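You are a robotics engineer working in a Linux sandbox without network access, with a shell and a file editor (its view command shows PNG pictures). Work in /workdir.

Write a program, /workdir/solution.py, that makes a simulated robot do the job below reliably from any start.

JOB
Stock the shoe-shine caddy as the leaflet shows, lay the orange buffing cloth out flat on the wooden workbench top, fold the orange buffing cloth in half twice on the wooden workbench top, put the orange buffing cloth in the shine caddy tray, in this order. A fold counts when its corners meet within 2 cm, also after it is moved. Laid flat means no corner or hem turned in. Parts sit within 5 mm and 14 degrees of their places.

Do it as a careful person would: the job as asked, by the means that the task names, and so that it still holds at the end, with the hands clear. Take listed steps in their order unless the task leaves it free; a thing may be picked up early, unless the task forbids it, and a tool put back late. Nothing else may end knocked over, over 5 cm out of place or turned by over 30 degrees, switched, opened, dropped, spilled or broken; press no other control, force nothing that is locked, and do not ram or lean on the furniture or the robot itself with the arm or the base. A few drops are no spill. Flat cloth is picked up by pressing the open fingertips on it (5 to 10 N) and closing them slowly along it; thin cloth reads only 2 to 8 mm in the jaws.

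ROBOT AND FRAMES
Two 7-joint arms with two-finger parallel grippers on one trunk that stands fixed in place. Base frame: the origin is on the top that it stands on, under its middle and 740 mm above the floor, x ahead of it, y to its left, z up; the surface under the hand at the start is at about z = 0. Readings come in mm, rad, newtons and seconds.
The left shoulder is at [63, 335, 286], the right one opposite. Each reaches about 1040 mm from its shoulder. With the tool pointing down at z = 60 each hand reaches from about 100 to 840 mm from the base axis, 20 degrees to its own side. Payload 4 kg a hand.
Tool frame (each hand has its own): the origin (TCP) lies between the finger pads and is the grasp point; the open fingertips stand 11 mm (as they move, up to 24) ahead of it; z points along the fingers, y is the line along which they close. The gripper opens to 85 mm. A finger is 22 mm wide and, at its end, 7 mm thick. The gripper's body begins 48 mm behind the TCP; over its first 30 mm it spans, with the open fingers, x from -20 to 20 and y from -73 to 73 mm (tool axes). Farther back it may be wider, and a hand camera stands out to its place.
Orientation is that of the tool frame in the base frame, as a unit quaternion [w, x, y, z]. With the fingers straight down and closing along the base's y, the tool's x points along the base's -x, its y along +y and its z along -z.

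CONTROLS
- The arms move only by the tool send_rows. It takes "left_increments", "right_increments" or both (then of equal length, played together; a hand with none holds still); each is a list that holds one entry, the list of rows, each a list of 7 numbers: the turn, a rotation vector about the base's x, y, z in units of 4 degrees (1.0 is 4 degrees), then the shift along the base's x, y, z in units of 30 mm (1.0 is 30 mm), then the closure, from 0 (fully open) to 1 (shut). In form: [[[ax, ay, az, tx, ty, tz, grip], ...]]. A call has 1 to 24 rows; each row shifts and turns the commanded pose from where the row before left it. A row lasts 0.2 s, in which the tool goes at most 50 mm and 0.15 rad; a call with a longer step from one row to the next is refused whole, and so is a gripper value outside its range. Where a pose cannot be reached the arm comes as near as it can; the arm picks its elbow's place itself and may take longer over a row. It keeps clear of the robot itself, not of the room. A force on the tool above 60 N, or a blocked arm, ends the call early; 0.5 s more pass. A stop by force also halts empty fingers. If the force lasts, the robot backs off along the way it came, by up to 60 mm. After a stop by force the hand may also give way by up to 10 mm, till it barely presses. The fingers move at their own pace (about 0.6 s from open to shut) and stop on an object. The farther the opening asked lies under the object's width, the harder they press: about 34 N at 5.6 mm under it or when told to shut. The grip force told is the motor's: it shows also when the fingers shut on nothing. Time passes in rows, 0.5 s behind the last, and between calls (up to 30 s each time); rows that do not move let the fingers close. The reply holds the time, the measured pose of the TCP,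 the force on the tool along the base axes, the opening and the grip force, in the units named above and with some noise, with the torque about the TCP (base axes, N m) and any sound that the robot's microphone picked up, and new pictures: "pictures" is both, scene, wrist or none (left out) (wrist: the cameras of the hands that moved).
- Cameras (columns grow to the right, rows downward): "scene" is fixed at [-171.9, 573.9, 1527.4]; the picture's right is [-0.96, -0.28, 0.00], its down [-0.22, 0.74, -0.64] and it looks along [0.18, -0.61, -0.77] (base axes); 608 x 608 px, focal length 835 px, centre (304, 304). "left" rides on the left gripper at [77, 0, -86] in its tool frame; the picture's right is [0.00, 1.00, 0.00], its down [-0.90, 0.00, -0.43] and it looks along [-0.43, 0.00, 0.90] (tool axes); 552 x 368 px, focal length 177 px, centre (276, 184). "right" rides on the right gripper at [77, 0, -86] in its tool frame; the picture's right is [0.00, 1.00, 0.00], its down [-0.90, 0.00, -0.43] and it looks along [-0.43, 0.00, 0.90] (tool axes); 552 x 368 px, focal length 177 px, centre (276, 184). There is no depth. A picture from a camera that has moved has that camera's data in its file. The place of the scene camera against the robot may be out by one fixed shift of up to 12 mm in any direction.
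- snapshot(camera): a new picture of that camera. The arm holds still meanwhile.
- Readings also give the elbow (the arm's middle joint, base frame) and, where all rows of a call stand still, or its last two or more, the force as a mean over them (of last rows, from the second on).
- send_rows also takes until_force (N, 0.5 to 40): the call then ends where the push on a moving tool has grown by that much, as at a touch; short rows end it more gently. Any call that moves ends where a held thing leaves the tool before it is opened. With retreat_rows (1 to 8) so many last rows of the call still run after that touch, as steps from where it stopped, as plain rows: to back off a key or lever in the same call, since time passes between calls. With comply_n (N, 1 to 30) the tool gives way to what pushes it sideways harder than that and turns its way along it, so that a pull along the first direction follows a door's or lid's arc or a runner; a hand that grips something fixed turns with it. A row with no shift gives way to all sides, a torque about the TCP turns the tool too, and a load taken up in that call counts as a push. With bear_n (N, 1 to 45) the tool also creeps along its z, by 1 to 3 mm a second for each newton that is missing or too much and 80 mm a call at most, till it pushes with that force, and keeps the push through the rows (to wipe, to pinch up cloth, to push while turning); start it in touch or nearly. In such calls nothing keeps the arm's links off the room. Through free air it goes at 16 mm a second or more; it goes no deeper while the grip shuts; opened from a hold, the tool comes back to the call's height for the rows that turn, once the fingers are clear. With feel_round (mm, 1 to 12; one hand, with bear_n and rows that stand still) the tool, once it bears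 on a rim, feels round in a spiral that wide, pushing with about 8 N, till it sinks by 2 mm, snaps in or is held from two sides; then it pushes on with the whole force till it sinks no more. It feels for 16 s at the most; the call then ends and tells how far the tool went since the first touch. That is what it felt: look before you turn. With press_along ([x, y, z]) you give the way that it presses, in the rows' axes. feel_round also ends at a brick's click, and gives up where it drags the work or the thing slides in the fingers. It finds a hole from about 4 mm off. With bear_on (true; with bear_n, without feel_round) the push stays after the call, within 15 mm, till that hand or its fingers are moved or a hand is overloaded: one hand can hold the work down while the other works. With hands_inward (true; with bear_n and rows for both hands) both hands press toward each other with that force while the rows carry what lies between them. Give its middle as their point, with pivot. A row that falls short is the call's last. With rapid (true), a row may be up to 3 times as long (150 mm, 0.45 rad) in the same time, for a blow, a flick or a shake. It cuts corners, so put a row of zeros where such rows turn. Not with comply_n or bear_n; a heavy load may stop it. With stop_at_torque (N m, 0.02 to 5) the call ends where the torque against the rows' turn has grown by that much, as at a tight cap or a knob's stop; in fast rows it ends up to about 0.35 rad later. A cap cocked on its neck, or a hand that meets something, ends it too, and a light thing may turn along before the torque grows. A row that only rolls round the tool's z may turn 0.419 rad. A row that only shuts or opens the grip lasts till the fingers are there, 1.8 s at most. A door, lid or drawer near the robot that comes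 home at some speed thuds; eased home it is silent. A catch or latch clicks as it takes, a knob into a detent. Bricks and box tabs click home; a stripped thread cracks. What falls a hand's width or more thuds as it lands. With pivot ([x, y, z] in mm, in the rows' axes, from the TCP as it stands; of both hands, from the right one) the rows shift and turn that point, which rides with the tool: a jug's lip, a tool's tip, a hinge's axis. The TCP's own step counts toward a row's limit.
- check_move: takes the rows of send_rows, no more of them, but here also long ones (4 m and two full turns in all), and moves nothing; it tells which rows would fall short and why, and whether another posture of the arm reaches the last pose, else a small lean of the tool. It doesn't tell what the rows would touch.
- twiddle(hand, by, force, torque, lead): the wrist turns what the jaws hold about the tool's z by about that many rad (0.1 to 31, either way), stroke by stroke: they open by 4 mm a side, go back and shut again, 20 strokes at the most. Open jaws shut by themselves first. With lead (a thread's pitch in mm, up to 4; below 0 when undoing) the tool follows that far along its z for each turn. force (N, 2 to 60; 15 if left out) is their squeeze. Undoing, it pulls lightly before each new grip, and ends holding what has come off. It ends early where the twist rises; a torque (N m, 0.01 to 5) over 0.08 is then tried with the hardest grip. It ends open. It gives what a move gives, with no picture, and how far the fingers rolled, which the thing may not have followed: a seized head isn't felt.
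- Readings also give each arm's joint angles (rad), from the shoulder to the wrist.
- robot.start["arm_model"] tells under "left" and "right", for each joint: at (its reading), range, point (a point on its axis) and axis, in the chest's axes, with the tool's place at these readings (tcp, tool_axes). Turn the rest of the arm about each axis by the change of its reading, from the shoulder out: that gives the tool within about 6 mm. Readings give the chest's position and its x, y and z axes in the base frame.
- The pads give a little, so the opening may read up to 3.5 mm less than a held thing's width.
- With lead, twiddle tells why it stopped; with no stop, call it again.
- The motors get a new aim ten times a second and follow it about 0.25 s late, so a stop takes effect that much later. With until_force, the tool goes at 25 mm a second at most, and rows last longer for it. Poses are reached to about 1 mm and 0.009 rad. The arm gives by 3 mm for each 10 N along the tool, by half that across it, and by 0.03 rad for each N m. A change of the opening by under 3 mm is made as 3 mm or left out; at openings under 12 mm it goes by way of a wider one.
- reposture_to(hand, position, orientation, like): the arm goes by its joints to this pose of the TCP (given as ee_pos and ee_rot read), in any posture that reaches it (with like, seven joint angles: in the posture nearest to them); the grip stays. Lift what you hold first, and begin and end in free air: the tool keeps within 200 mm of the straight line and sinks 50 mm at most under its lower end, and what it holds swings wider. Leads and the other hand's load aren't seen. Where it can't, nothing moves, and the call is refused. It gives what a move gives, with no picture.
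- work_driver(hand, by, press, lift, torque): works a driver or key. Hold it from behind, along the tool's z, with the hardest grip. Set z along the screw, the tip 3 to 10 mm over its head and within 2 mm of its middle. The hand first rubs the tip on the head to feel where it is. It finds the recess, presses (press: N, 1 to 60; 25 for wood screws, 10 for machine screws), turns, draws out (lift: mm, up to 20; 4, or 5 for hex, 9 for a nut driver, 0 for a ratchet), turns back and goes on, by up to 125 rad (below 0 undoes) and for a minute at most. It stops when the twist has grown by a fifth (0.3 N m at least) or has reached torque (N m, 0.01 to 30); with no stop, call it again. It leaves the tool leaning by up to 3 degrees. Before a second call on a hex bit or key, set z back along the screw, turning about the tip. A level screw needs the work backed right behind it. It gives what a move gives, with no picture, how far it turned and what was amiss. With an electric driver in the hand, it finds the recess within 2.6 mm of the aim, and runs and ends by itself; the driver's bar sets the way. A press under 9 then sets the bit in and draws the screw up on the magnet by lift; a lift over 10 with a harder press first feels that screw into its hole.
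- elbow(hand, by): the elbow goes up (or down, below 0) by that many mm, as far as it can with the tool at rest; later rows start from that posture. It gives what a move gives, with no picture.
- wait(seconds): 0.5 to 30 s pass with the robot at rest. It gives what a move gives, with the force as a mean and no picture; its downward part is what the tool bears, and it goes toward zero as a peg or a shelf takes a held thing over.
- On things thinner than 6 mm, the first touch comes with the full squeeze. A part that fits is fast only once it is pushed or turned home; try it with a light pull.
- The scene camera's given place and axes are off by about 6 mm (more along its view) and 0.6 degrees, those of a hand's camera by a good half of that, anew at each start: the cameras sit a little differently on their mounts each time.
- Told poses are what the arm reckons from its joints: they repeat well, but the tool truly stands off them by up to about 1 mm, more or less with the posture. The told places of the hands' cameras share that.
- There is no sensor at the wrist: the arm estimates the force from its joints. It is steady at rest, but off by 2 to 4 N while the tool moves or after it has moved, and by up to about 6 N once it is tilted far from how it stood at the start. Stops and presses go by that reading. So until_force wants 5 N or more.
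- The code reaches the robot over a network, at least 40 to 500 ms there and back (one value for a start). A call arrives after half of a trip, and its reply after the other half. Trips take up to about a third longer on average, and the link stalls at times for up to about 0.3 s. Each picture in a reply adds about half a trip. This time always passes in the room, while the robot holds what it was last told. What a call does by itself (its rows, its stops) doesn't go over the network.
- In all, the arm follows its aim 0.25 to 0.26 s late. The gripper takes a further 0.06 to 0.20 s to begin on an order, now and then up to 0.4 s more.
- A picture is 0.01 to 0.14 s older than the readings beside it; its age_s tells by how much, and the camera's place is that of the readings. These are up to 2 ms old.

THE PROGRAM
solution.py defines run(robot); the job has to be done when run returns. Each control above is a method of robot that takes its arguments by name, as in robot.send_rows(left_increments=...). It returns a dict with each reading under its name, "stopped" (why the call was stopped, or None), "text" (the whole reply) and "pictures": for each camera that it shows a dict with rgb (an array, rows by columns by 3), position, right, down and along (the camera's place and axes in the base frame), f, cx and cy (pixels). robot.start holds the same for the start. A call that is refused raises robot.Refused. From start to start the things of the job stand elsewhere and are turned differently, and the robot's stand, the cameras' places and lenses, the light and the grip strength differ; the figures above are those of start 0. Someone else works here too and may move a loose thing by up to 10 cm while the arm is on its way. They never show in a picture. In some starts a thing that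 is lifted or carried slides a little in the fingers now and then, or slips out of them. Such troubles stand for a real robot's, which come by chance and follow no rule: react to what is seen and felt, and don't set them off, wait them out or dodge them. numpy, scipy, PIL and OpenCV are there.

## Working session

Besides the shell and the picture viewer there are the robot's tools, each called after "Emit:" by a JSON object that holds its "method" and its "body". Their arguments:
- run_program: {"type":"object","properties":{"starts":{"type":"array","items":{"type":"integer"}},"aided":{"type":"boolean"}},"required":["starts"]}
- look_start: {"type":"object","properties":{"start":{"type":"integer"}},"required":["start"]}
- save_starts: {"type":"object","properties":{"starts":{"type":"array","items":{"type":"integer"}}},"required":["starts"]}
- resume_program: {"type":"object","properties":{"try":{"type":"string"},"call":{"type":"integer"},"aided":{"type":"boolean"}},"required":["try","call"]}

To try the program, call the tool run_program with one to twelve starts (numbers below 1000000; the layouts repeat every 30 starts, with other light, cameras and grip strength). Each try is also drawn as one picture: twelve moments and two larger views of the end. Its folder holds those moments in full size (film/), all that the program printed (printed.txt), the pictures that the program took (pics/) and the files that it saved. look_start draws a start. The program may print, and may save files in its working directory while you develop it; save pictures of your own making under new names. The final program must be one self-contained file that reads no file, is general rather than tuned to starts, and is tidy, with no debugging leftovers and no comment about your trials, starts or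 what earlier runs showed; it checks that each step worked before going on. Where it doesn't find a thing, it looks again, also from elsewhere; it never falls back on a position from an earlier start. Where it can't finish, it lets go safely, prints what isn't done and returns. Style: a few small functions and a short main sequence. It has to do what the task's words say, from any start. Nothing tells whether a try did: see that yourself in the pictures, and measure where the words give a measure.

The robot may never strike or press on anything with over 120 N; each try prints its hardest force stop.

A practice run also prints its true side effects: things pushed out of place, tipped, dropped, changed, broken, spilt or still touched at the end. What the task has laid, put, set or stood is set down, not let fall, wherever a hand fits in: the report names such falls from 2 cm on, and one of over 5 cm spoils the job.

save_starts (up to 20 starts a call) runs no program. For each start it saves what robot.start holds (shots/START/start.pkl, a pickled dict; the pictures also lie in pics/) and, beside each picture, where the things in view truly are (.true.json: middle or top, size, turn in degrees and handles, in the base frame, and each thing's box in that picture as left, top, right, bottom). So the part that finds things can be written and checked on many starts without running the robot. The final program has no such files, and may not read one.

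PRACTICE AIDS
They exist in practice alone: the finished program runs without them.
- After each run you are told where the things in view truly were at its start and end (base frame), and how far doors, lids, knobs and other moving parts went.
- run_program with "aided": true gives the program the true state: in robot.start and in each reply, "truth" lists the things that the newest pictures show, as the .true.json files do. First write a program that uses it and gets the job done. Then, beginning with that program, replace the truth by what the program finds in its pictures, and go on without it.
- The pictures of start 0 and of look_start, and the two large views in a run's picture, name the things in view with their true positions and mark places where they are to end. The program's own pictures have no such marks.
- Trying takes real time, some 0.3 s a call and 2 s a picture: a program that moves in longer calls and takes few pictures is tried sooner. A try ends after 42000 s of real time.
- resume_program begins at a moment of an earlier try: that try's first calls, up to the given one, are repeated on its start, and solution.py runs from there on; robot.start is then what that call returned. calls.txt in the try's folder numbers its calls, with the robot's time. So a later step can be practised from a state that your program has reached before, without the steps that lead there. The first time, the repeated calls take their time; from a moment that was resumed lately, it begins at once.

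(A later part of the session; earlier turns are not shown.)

```bash
cd /workdir; ls dev; wc -l dev/p*.py dev/x_*.py solution.py
```

```text
a41.py
a42.py
a_corner.py
a_peek.py
a_tips.py
a_tips2.py
a_tips3.py
base.py
chain.py
chain2.py
e1.py
e2.py
e3.py
e4.py
e5.py
e6.py
e7.py
e8.py
e9.py
ed.py
emb.py
ex.sh
folds.py
free.py
grid.py
kin.py
last.sh
lib.py
maps.py
mk.sh
mkc.sh
mkr.sh
mks.sh
mock.py
mont.py
montage.py
mounts.pkl
old_p5.py
old_p5b.py
old_p5c.py
old_p5d.py
old_p5e.py
old_p5f.py
old_p5g.py
old_p5h.py
old_try49.py
p0_head.py
p1_view.py
p2_arm.py
p3_find.py
p4_stock.py
p4b_leaflet.py
p5_cloth.py
rect.py
res.sh
rr.py
s1.py
seq.py
summ.py
t_cal.py
t_col.py
t_f.py
t_find.py
t_held.py
t_lane.py
t_leaf.py
t_m.py
t_m2.py
t_map.py
t_mask.py
t_mast.py
t_mock.py
t_pick.py
t_plan.py
t_plan2.py
t_post.py
t_prof.py
t_rec.py
t_res.py
t_stock.py
t_why.py
tops.py
v42.py
x_cloth.py
x_emb.py
x_flat.py
x_fold.py
x_leaf.py
x_note.py
x_pin.py
x_res.py
x_run.py
x_s0.py
x_spy.py
x_stock.py
x_truth.py
x_try.py
    18 dev/p0_head.py
   177 dev/p1_view.py
   248 dev/p2_arm.py
   337 dev/p3_find.py
   196 dev/p4_stock.py
    59 dev/p4b_leaflet.py
   544 dev/p5_cloth.py
    40 dev/x_cloth.py
    16 dev/x_emb.py
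    56 dev/x_flat.py
   156 dev/x_fold.py
    14 dev/x_leaf.py
    41 dev/x_note.py
    21 dev/x_pin.py
    10 dev/x_res.py
    39 dev/x_run.py
     2 dev/x_s0.py
    44 dev/x_spy.py
    12 dev/x_stock.py
    65 dev/x_truth.py
    24 dev/x_try.py
  1704 solution.py
  3823 total
```

```bash
cd /workdir; cat dev/p0_head.py dev/p1_view.py dev/p2_arm.py
```

```text
"""Stocks the shoe-shine caddy, then lays the buffing cloth flat, folds it twice and puts it in the tray.

Lengths are in mm and angles in rad, in the robot's base frame unless a name says otherwise.
"""
from contextlib import suppress
from itertools import combinations, permutations, product, takewhile

import cv2
import numpy as np
from scipy import ndimage
from scipy.spatial.transform import Rotation

UP = np.array([0.0, 0.0, 1.0])
EDGE_STRENGTH = 0.5
OPEN = 85.0
UPPER_ARM, FOREARM, HAND = 421.0, 314.0, 310.0


# ---------------------------------------------------------------- geometry and pictures

def unit(v):
    v = np.asarray(v, float)
    return v / np.maximum(np.linalg.norm(v, axis=-1, keepdims=True), 1e-9)


def dot(a, b):
    return (a * b).sum(-1)


def arccos(value):
    return np.arccos(np.clip(value, -1, 1))


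def wrapped(angle):
    return (angle + np.pi) % (2 * np.pi) - np.pi


def times(lengths, vectors):
    return np.asarray(lengths, float)[..., None] * vectors


def turn(rotvec):
    shape = np.shape(rotvec)
    return Rotation.from_rotvec(np.reshape(rotvec, (-1, 3))).as_matrix().reshape(shape + (3,))


def between(a, b):
    """The turn from axes a to axes b, as a rotation vector."""
    return Rotation.from_matrix(b @ a.T).as_rotvec()


def heading(angle):
    return np.stack([np.cos(angle), np.sin(angle), np.zeros(np.shape(angle))], -1)


def bearing(v):
    return np.arctan2(v[..., 1], v[..., 0])


def at_height(point, z):
    return np.array([point[0], point[1], z], float)


class Frame:
    """A place on the bench: an origin and a turn about the vertical."""

    def __init__(self, x, y, yaw):
        self.origin, self.yaw, self.axes = np.array([x, y, 0.0]), yaw, turn(UP * yaw)

    def world(self, local):
        return np.asarray(local, float) @ self.axes.T + self.origin

    def local(self, world):
        return (np.asarray(world, float) - self.origin) @ self.axes


class View:
    """A hand camera's picture. The mount is the camera's shift and turn against its told place."""

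    def __init__(self, picture, pos, rot, gap, mount):
        self.picture, self.pos, self.rot, self.gap, self.f = picture, pos, rot, gap, picture['f']
        self.middle = np.array([picture['cx'], picture['cy']]) - 0.5
        self.remount(mount)
        self.tones, self.edges = tones(picture['rgb']), edge_image(picture['rgb'])
        self.lines = cv2.GaussianBlur(cv2.morphologyEx(self.edges[..., 1], cv2.MORPH_TOPHAT, np.ones((7, 7))), (0, 0), 0.5)
        self.free = np.zeros(self.tones.shape[:2], np.float32)
        self.free[3:int(self.project(pos + rot @ [23, 0, -48])[1]), 3:-3] = 1
        finger = [(x * half, gap / 2 + y, z) for x in (-1, 1) for half, ys, z in
                  ((12, (-1, 9), tip_ahead(gap) + 1), (14, (-2, 18), tip_ahead(gap) - 36), (20, (-15, 40), -50)) for y in ys]
        for side in (-1, 1):
            corners = self.project(pos + np.multiply(finger, [1, side, 1]) @ rot.T)
            cv2.fillConvexPoly(self.free, cv2.convexHull(corners.round().astype(np.int32)), 0)

    def remount(self, mount):
        told = np.array([self.picture[name] for name in ('right', 'down', 'along')], float)
        self.axes, self.eye = turn(mount[3:]) @ told, self.picture['position'] + mount[:3] @ told

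    def project(self, points):
        d = (np.asarray(points, float) - self.eye) @ self.axes.T
        return self.middle + self.f * d[..., :2] / np.maximum(d[..., 2:], 1.0)

    def at(self, image, points):
        return sample(image, self.project(points))

    def sees(self, points):
        return self.at(self.free, points) > 0.9

    def drawn(self, edges, shown=True):
        """The pixels of edge points and of their neighbours along the edge, and which of them can be seen."""
        return self.project(np.stack([edges[:, 0], edges[:, 0] + edges[:, 1]], 1)), self.sees(edges[:, 0]) & shown


def sample(image, pixels):
    """The image's values at the pixels (any array of column, row pairs); zero outside it."""
    flat = np.asarray(pixels, np.float32).reshape(-1, 2)
    padded = np.resize(flat, (len(flat) // 1024 + 1, 1024, 2))
    values = cv2.remap(image, padded, None, cv2.INTER_LINEAR)
    return values.reshape(-1, *image.shape[2:])[:len(flat)].reshape(pixels.shape[:-1] + image.shape[2:])


def line(a, b, count):
    """Points along a straight edge, each with its direction."""
    a, b = np.array(a, float), np.array(b, float)
    share = (np.arange(count)[:, None] + 0.5) / count
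    return np.stack([a + share * (b - a), np.tile(unit(b - a), (count, 1))], 1)


def circle(centre, radius, count):
    """Points round a level circle, each with its direction."""
    angle = np.arange(count) * 2 * np.pi / count
    out = np.stack([np.cos(angle), np.sin(angle), 0 * angle], 1)
    return np.stack([centre + radius * out, np.cross(UP, out)], 1)


def placed(edges, axes, origin):
    moved = edges @ axes.T
    moved[:, 0] += origin
    return moved


def nearest_edges(image, pixels, normals, reach):
    """How far along each normal the clearest edge lies (in a grey image: the clearest line), and how strong it is."""
    steps = np.arange(-reach - 1, reach + 1.01, 0.5)
    along = normals[:, ::-1] * [1, -1]
    lines = pixels[:, None] + steps[:, None] * normals[:, None]
    profile = sum(sample(image, lines + side * along[:, None]) for side in (-1, 0, 1)) / 3
    slope = profile[:, 1:-1] if image.ndim == 2 else np.linalg.norm(profile[:, 2:] - profile[:, :-2], axis=-1)
    peak = (slope[:, 1:-1] >= slope[:, :-2]) & (slope[:, 1:-1] >= slope[:, 2:])
    merit = slope[:, 1:-1] * peak * np.exp(-0.7 * (steps[2:-2] / reach) ** 2)
    rows, best = np.arange(len(pixels)), merit.argmax(1) + 1
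    before, top, after = slope[rows, best - 1], slope[rows, best], slope[rows, best + 1]
    shift = np.clip(0.25 * (before - after) / np.minimum(before - 2 * top + after, -1e-6), -0.5, 0.5)
    return steps[best + 1] + shift, top * (merit.max(1) > 0)


def fit_edges(outline, guess, spread, images, reaches):
    """Moves a model till its outline lies on the edges in the images.

    outline(x) gives the model as drawn in each image. Returns x and the share of the outline that is borne out.
    """
    guess, spread = np.array(guess, float), np.array(spread, float)
    x = guess.copy()
    for reach in reaches:
        drawn = outline(x)
        normals = [unit(ends[:, 1] - ends[:, 0])[:, ::-1] * [1, -1] for ends, _ in drawn]
        found = [nearest_edges(image, ends[:, 0], normal, reach)
                 for image, (ends, _), normal in zip(images, drawn, normals)]
        offset, strength = np.concatenate(found, axis=1)
        seen, normals = np.concatenate([seen for _, seen in drawn]), np.concatenate(normals)

        def across(state):
            return (np.concatenate([ends[:, 0] for ends, _ in outline(state)]) * normals).sum(1)

        now = across(x)
        slopes = np.stack([(across(x + 0.01 * step) - now) / 0.01 for step in np.diag(spread)], 1)
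        trust, step = seen * np.clip(strength / EDGE_STRENGTH, 0, 1) ** 2, np.zeros(len(x))
        for _ in range(5):
            weight = trust / (1 + ((offset - slopes @ step) / (0.25 * reach)) ** 2)
            step = np.linalg.solve(slopes.T @ (slopes * weight[:, None]) + 4 * np.eye(len(x)),
                                   slopes.T @ (weight * offset) - 4 * (x - guess) / spread)
        x = x + step * spread
    agreed = trust * np.exp(-(offset - slopes @ step) ** 2)
    return x, agreed.sum() / max(seen.sum(), 1)


def edge_image(rgb):
    """A smoothed picture in which edges in the shade count nearly as much as those in the light."""
    return cv2.GaussianBlur(np.sqrt(rgb.astype(np.float32) + 10), (0, 0), 0.6)



def tones(rgb):
    """How red, how yellow, how light and how rosy each pixel is."""
    red, green, blue = cv2.split(np.log(cv2.GaussianBlur(rgb.astype(np.float32), (0, 0), 0.6) + 6))
    return np.dstack([red - green, green - blue, red, red - 1.6 * green + 0.6 * blue])


# ---------------------------------------------------------------- arms

HOVER = 310.0
RESTS = {'left': (60, 15, 430, 0.6), 'right': (290, -480, 390, 2.5)}
LEANS = np.r_[[0 * UP], 0.22 * heading(np.arange(6) * np.pi / 3), 0.46 * heading((np.arange(8) + 0.5) * np.pi / 4)]


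class Unfinished(Exception):
    """A step of the job could not be done."""


def pointing(yaw, pitch=0.0):
    """Tool axes with the fingers down and the camera behind them as seen along yaw.

    A pitch above zero swings the fingers away from the camera's side.
    """
    return turn(times(yaw, UP)) @ turn(times(pitch, [0, -1, 0])) @ np.diag([-1.0, 1.0, -1.0])


def tip_ahead(gap):
    """How far the fingertips stand ahead of the TCP."""
    return 24 - 13 * (gap / OPEN) ** 2.4


def hand_balls(gap):
    """Balls (x, y, z, radius in the tool frame) that fill the hand."""
    finger = [(x, 3.5, z, 3.7) for x in (-7.5, 7.5) for z in (-3.7, -15)]
    finger += [(0, 7, -33, 12), (0, 13, -50, 15), (0, 11, -73, 20)]
    fingers = [(x, side * (gap / 2 + y), tip_ahead(gap) + z, r) for x, y, z, r in finger for side in (-1, 1)]
    body = [(0, 0, -88, 40), (0, 0, -130, 43), (0, 0, -190, 48), (0, 0, -250, 48), (0, 0, -HAND, 56), (50, 0, -105, 18),
            (86, 0, -102, 26), (52, 26, -165, 27), (52, -26, -165, 27), (-48, 0, -118, 20)]
    return np.array(fingers + body, float)


class Hand:
    """One arm, with its latest readings. Methods that take a pose also take arrays of poses."""

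    def __init__(self, robot, side):
        model = robot.start['arm_model'][side]
        self.robot, self.side, self.sense = robot, side, model['axis'][0][2]
        self.shoulder = robot.start['chest position'] + at_height(model['point'][0], 0)
        self.mount, self.rest = np.zeros(6), (np.array(RESTS[side][:3], float), pointing(RESTS[side][3]))
        self.read(robot.start)
        self.opening = OPEN

    def read(self, reply):
        self.pos = np.array(reply[self.side + '_ee_pos'], float)
        self.rot = Rotation.from_quat(np.roll(reply[self.side + '_ee_rot'], -1)).as_matrix()
        self.gap, self.force = reply[self.side + '_finger_gap'], np.array(reply[self.side + '_contact_force'], float)
        self.joints = reply[self.side + '_joint angles']

    def raise_elbow(self):
        """Brings an elbow that has strayed to the side back to the top."""
        if abs(self.joints[2]) > 0.22:
            with suppress(self.robot.Refused):
                self.read(self.robot.elbow(hand=self.side, by=60))

    def look(self):
        return View(self.robot.snapshot(camera=self.side)['pictures'][self.side], self.pos, self.rot, self.gap, self.mount)

    def posture(self, pos, rot):
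        """The elbow, the joint angles and the room left to the arm's limits, with the elbow at its highest."""
        out = pos - HAND * rot[..., 2] - self.shoulder
        span, azimuth = np.linalg.norm(out, axis=-1), bearing(out)
        shoulder = arccos(out[..., 2] / span) - arccos((UPPER_ARM ** 2 + span ** 2 - FOREARM ** 2) / (2 * UPPER_ARM * span))
        upper = times(np.sin(shoulder), heading(azimuth)) + times(np.cos(shoulder), UP)
        fore, across = unit(out - UPPER_ARM * upper), heading(azimuth + np.pi / 2)
        hinge = np.cross(fore, rot[..., 2])
        swivel = np.arctan2(dot(hinge, np.cross(across, fore)), dot(hinge, across))
        bend, twist = arccos(dot(fore, rot[..., 2])), np.arctan2(dot(hinge, rot[..., 0]), -dot(hinge, rot[..., 1]))
        inward, sideways = bend * np.cos(swivel), bend * np.sin(swivel)
        sideways = np.sign(sideways) * np.maximum(abs(sideways) - 0.3, 0)  # the elbow takes up a small sideways bend
        flip = np.where(-inward > abs(sideways), -1, 1)
        roll = np.arctan2(flip * sideways, flip * inward)
        twist = wrapped(twist + swivel - roll)
        angles = np.min([2.04 - bend, 3.05 - abs(twist), shoulder + 0.45], axis=0)
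        joints = [azimuth, shoulder, 0 * span, arccos(dot(upper, fore)), roll, flip * bend, twist]
        return self.shoulder + UPPER_ARM * upper, np.stack(joints, -1), np.min([span - 243, 730 - span, 150 * angles], axis=0)

    def balls(self, pos, rot, gap):
        """The centres and the radii of balls that fill the hand and the arm."""
        hand, elbow, wrist = hand_balls(gap), self.posture(pos, rot)[0], pos - HAND * rot[..., 2]
        arm = [wrist + k / 4 * (elbow - wrist) for k in (1, 2, 3, 4)] + [elbow + k / 5 * (self.shoulder - elbow) for k in (1, 2, 3)]
        centres = hand[:, :3] @ np.swapaxes(rot, -1, -2) + pos[..., None, :]
        return np.concatenate([centres, np.stack(arm, -2)], -2), np.r_[hand[:, 3], [56] * len(arm)]

    def room(self, pos, rot, gap, solids):
        """The least room that a pose leaves, to the arm's limits or to the solids."""
        return np.minimum(self.posture(pos, rot)[2], clearance(*self.balls(pos, rot, gap), solids))

    def eased(self, point, rot, solids, ahead=0.0, gap=OPEN):
        """The pose that puts the place so far ahead of the TCP on the point, leant to gain room; and that room."""
        rots = turn(LEANS) @ rot[..., None, :, :]
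        room = self.room(point[..., None, :] - ahead * rots[..., 2], rots, gap, solids)
        best = (np.minimum(room, 25) - 20 * np.linalg.norm(LEANS, axis=1)).argmax(-1)[..., None]
        rot = np.take_along_axis(rots, best[..., None, None], -3)[..., 0, :, :]
        return point - ahead * rot[..., 2], rot, np.take_along_axis(room, best, -1)[..., 0]

    def at_rest(self):
        return Solid(self.rest[0] + 180 * UP, [85, 0, 205])

    def way(self, start, goal, shares):
        """Poses on the straight way; the turn about the vertical goes the way round that the wrist can follow."""
        ends = []
        for pos, rot in (start, goal):
            lean = unit(np.cross(-UP, rot[:, 2])) * arccos(-rot[2, 2])
            about = np.pi + self.posture(pos, rot)[1][[0, 6]].sum()
            ends.append(np.r_[pos, lean, about + wrapped(bearing(-turn(-lean) @ rot[:, 0]) - about)])
        states = ends[0] + np.outer(shares, ends[1] - ends[0])
        return list(zip(states[:, :3], turn(states[:, 3:6]) @ pointing(states[:, 6])))


def rows_for(paths, openings):
    return {hand.side + '_increments': [[
        [*np.degrees(between(a[1], b[1])) / 4, *(b[0] - a[0]) / 30, float(np.clip(1 - opening / OPEN, 0, 1))]
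        for a, b, opening in zip([(hand.pos, hand.rot)] + path, path, openings[hand])]] for hand, path in paths.items()}


def send(paths, openings, **options):
    """Plays one pose and one opening a row. Returns False if the hands did not get to the end."""
    hands = list(paths)
    for first in range(0, len(paths[hands[0]]), 24):
        part, opening = ({hand: rows[hand][first:first + 24] for hand in hands} for rows in (paths, openings))
        reply = hands[0].robot.send_rows(**rows_for(part, opening), **options)
        for hand in hands:
            hand.read(reply)
            hand.opening = opening[hand][-1]
        if reply['stopped'] or any(np.linalg.norm(hand.pos - part[hand][-1][0]) > 12
                                   or np.linalg.norm(between(hand.rot, part[hand][-1][1])) > 0.09 for hand in hands):
            return False
    return True


def paths_through(goals, step, angle):
    paths = {hand: [(hand.pos, hand.rot)] for hand in goals[0]}
    for goal in goals:
        rows = 1
        for hand, path in paths.items():
            fine = hand.way(path[-1], goal[hand], np.linspace(0, 1, 11))
            rows = max(rows, np.linalg.norm(fine[-1][0] - fine[0][0]) / step,
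                       10 * max(np.linalg.norm(between(a[1], b[1])) for a, b in zip(fine, fine[1:])) / angle)
        for hand, path in paths.items():
            path += hand.way(path[-1], goal[hand], np.linspace(0, 1, int(np.ceil(rows)) + 1)[1:])
    return {hand: path[1:] for hand, path in paths.items()}


def move(*goals, step=42, angle=0.125, **options):
    """Takes the hands through the goals, each a dict of hand to pose. Returns whether they got there."""
    paths = paths_through(goals, step, angle)
    return send(paths, {hand: [hand.opening] * len(path) for hand, path in paths.items()}, **options)


def can_move(*goals):
    paths = paths_through(goals, 1000, 1.5)
    robot = next(iter(paths)).robot
    try:
        reply = robot.check_move(**rows_for(paths, {hand: [hand.opening] * len(path) for hand, path in paths.items()}))
    except robot.Refused:
        return False
    return 'would fall short' not in reply['text']


def grip(hands, opening, rows=1, **options):
    """Brings the fingers to an opening."""
    return send({hand: [(hand.pos, hand.rot)] * rows for hand in hands},
                {hand: np.linspace(hand.opening, opening, rows + 1)[1:] for hand in hands}, **options)


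def shift(hands, by, **options):
    return move({hand: (hand.pos + by, hand.rot) for hand in hands}, **options)


def rise(hands, solids):
    low = [hand for hand in hands if hand.pos[2] < HOVER - 10]
    return not low or move({hand: hand.eased(at_height(hand.pos, HOVER), hand.rot, solids, gap=hand.opening)[:2] for hand in low})


def swing(hand, pos, rot):
    """Goes to a pose high over the bench and takes up the posture with the elbow at its highest."""
    like = hand.posture(pos, rot)[1] * np.where(np.arange(7) % 2, 1, hand.sense)
    try:
        hand.read(hand.robot.reposture_to(hand=hand.side, position=pos.tolist(), like=like.tolist(),
                                          orientation=np.roll(Rotation.from_matrix(rot).as_quat(), 1).tolist()))
    except hand.robot.Refused:
        return can_move({hand: (pos, rot)}) and move({hand: (pos, rot)})
    return np.linalg.norm(hand.pos - pos) < 6


def stand_by(hand):
    """Takes a hand out of the way, to its own side."""
    return np.linalg.norm(hand.pos - hand.rest[0]) < 20 or swing(hand, *hand.rest)


def poses_along(hand, poses):
    """The places and the axes of the tool at short steps along a way."""
    steps = [step for a, b in zip(poses, poses[1:]) for step in hand.way(a, b, np.linspace(0, 1, 13))]
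    return tuple(np.array(values) for values in zip(*steps))


def travel(hand, pose, solids, high=False):
    """Takes a hand to a pose, over whatever stands between. By the high way the arm also takes up its best posture."""
    for up in () if high else (0, 60, 130):
        way = [(at_height(pos, max(hand.pos[2], pose[0][2]) + up), rot) for pos, rot in ((hand.pos, hand.rot), pose)]
        goals = [{hand: step} for step in way + [pose]]
        if hand.room(*poses_along(hand, way), hand.opening, solids).min() > 12 and can_move(*goals):
            return move(*goals)
    over = [hand.eased(at_height(pos, max(pos[2], HOVER)), rot, solids)[:2] for pos, rot in ((hand.pos, hand.rot), pose)]
    return move({hand: over[0]}) and swing(hand, *over[1]) and move({hand: pose})


def look_from(hand, point, yaw, solids, high=False):
    hand.opening = OPEN
    travel(hand, hand.eased(point, pointing(yaw), solids)[:2], solids, high)
    return hand.look()


class Solid:
    """A box, or a cylinder about its own z whose half sizes are (radius, 0, half its length)."""

    def __init__(self, centre, half, axes=np.eye(3)):
        self.centre, self.half, self.axes = np.array(centre, float), np.array(half, float), axes

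    def distance(self, points):
        x, y, z = np.abs(np.tensordot(self.axes, points - self.centre, (0, -1)))
        x, y = (np.hypot(x, y), 0 * y - 1e3) if self.half[1] == 0 else (x, y)
        x, y, z = x - self.half[0], y - self.half[1], z - self.half[2]
        outside = np.sqrt(np.maximum(x, 0) ** 2 + np.maximum(y, 0) ** 2 + np.maximum(z, 0) ** 2)
        return outside + np.minimum(np.maximum(np.maximum(x, y), z), 0)


def clearance(centres, radii, solids):
    return np.min([(solid.distance(centres) - radii).min(-1) for solid in solids], axis=0)


def apart(a, b):
    """The room between two arms, each given by its balls."""
    (centres_a, radii_a), (centres_b, radii_b) = ((centres[..., radii > 10, :], radii[radii > 10]) for centres, radii in (a, b))
    distance = np.linalg.norm(centres_a[..., None, :] - centres_b[..., None, :, :], axis=-1)
    return (distance - radii_a[:, None] - radii_b).min((-1, -2))


def robot_solids(hands):
    """The mast between the arms, and the arms' pedestals."""
    mast = [Solid([0, 0, 48], [50, 0, 48]), Solid([-18, 0, 106], [88, 30, 16]),
            Solid([-106, 0, 500], [20, 0, 410], turn([0, -0.265, 0]))]
    return mast + [Solid(at_height(hand.shoulder, 170), [48, 0, 170]) for hand in hands]
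```

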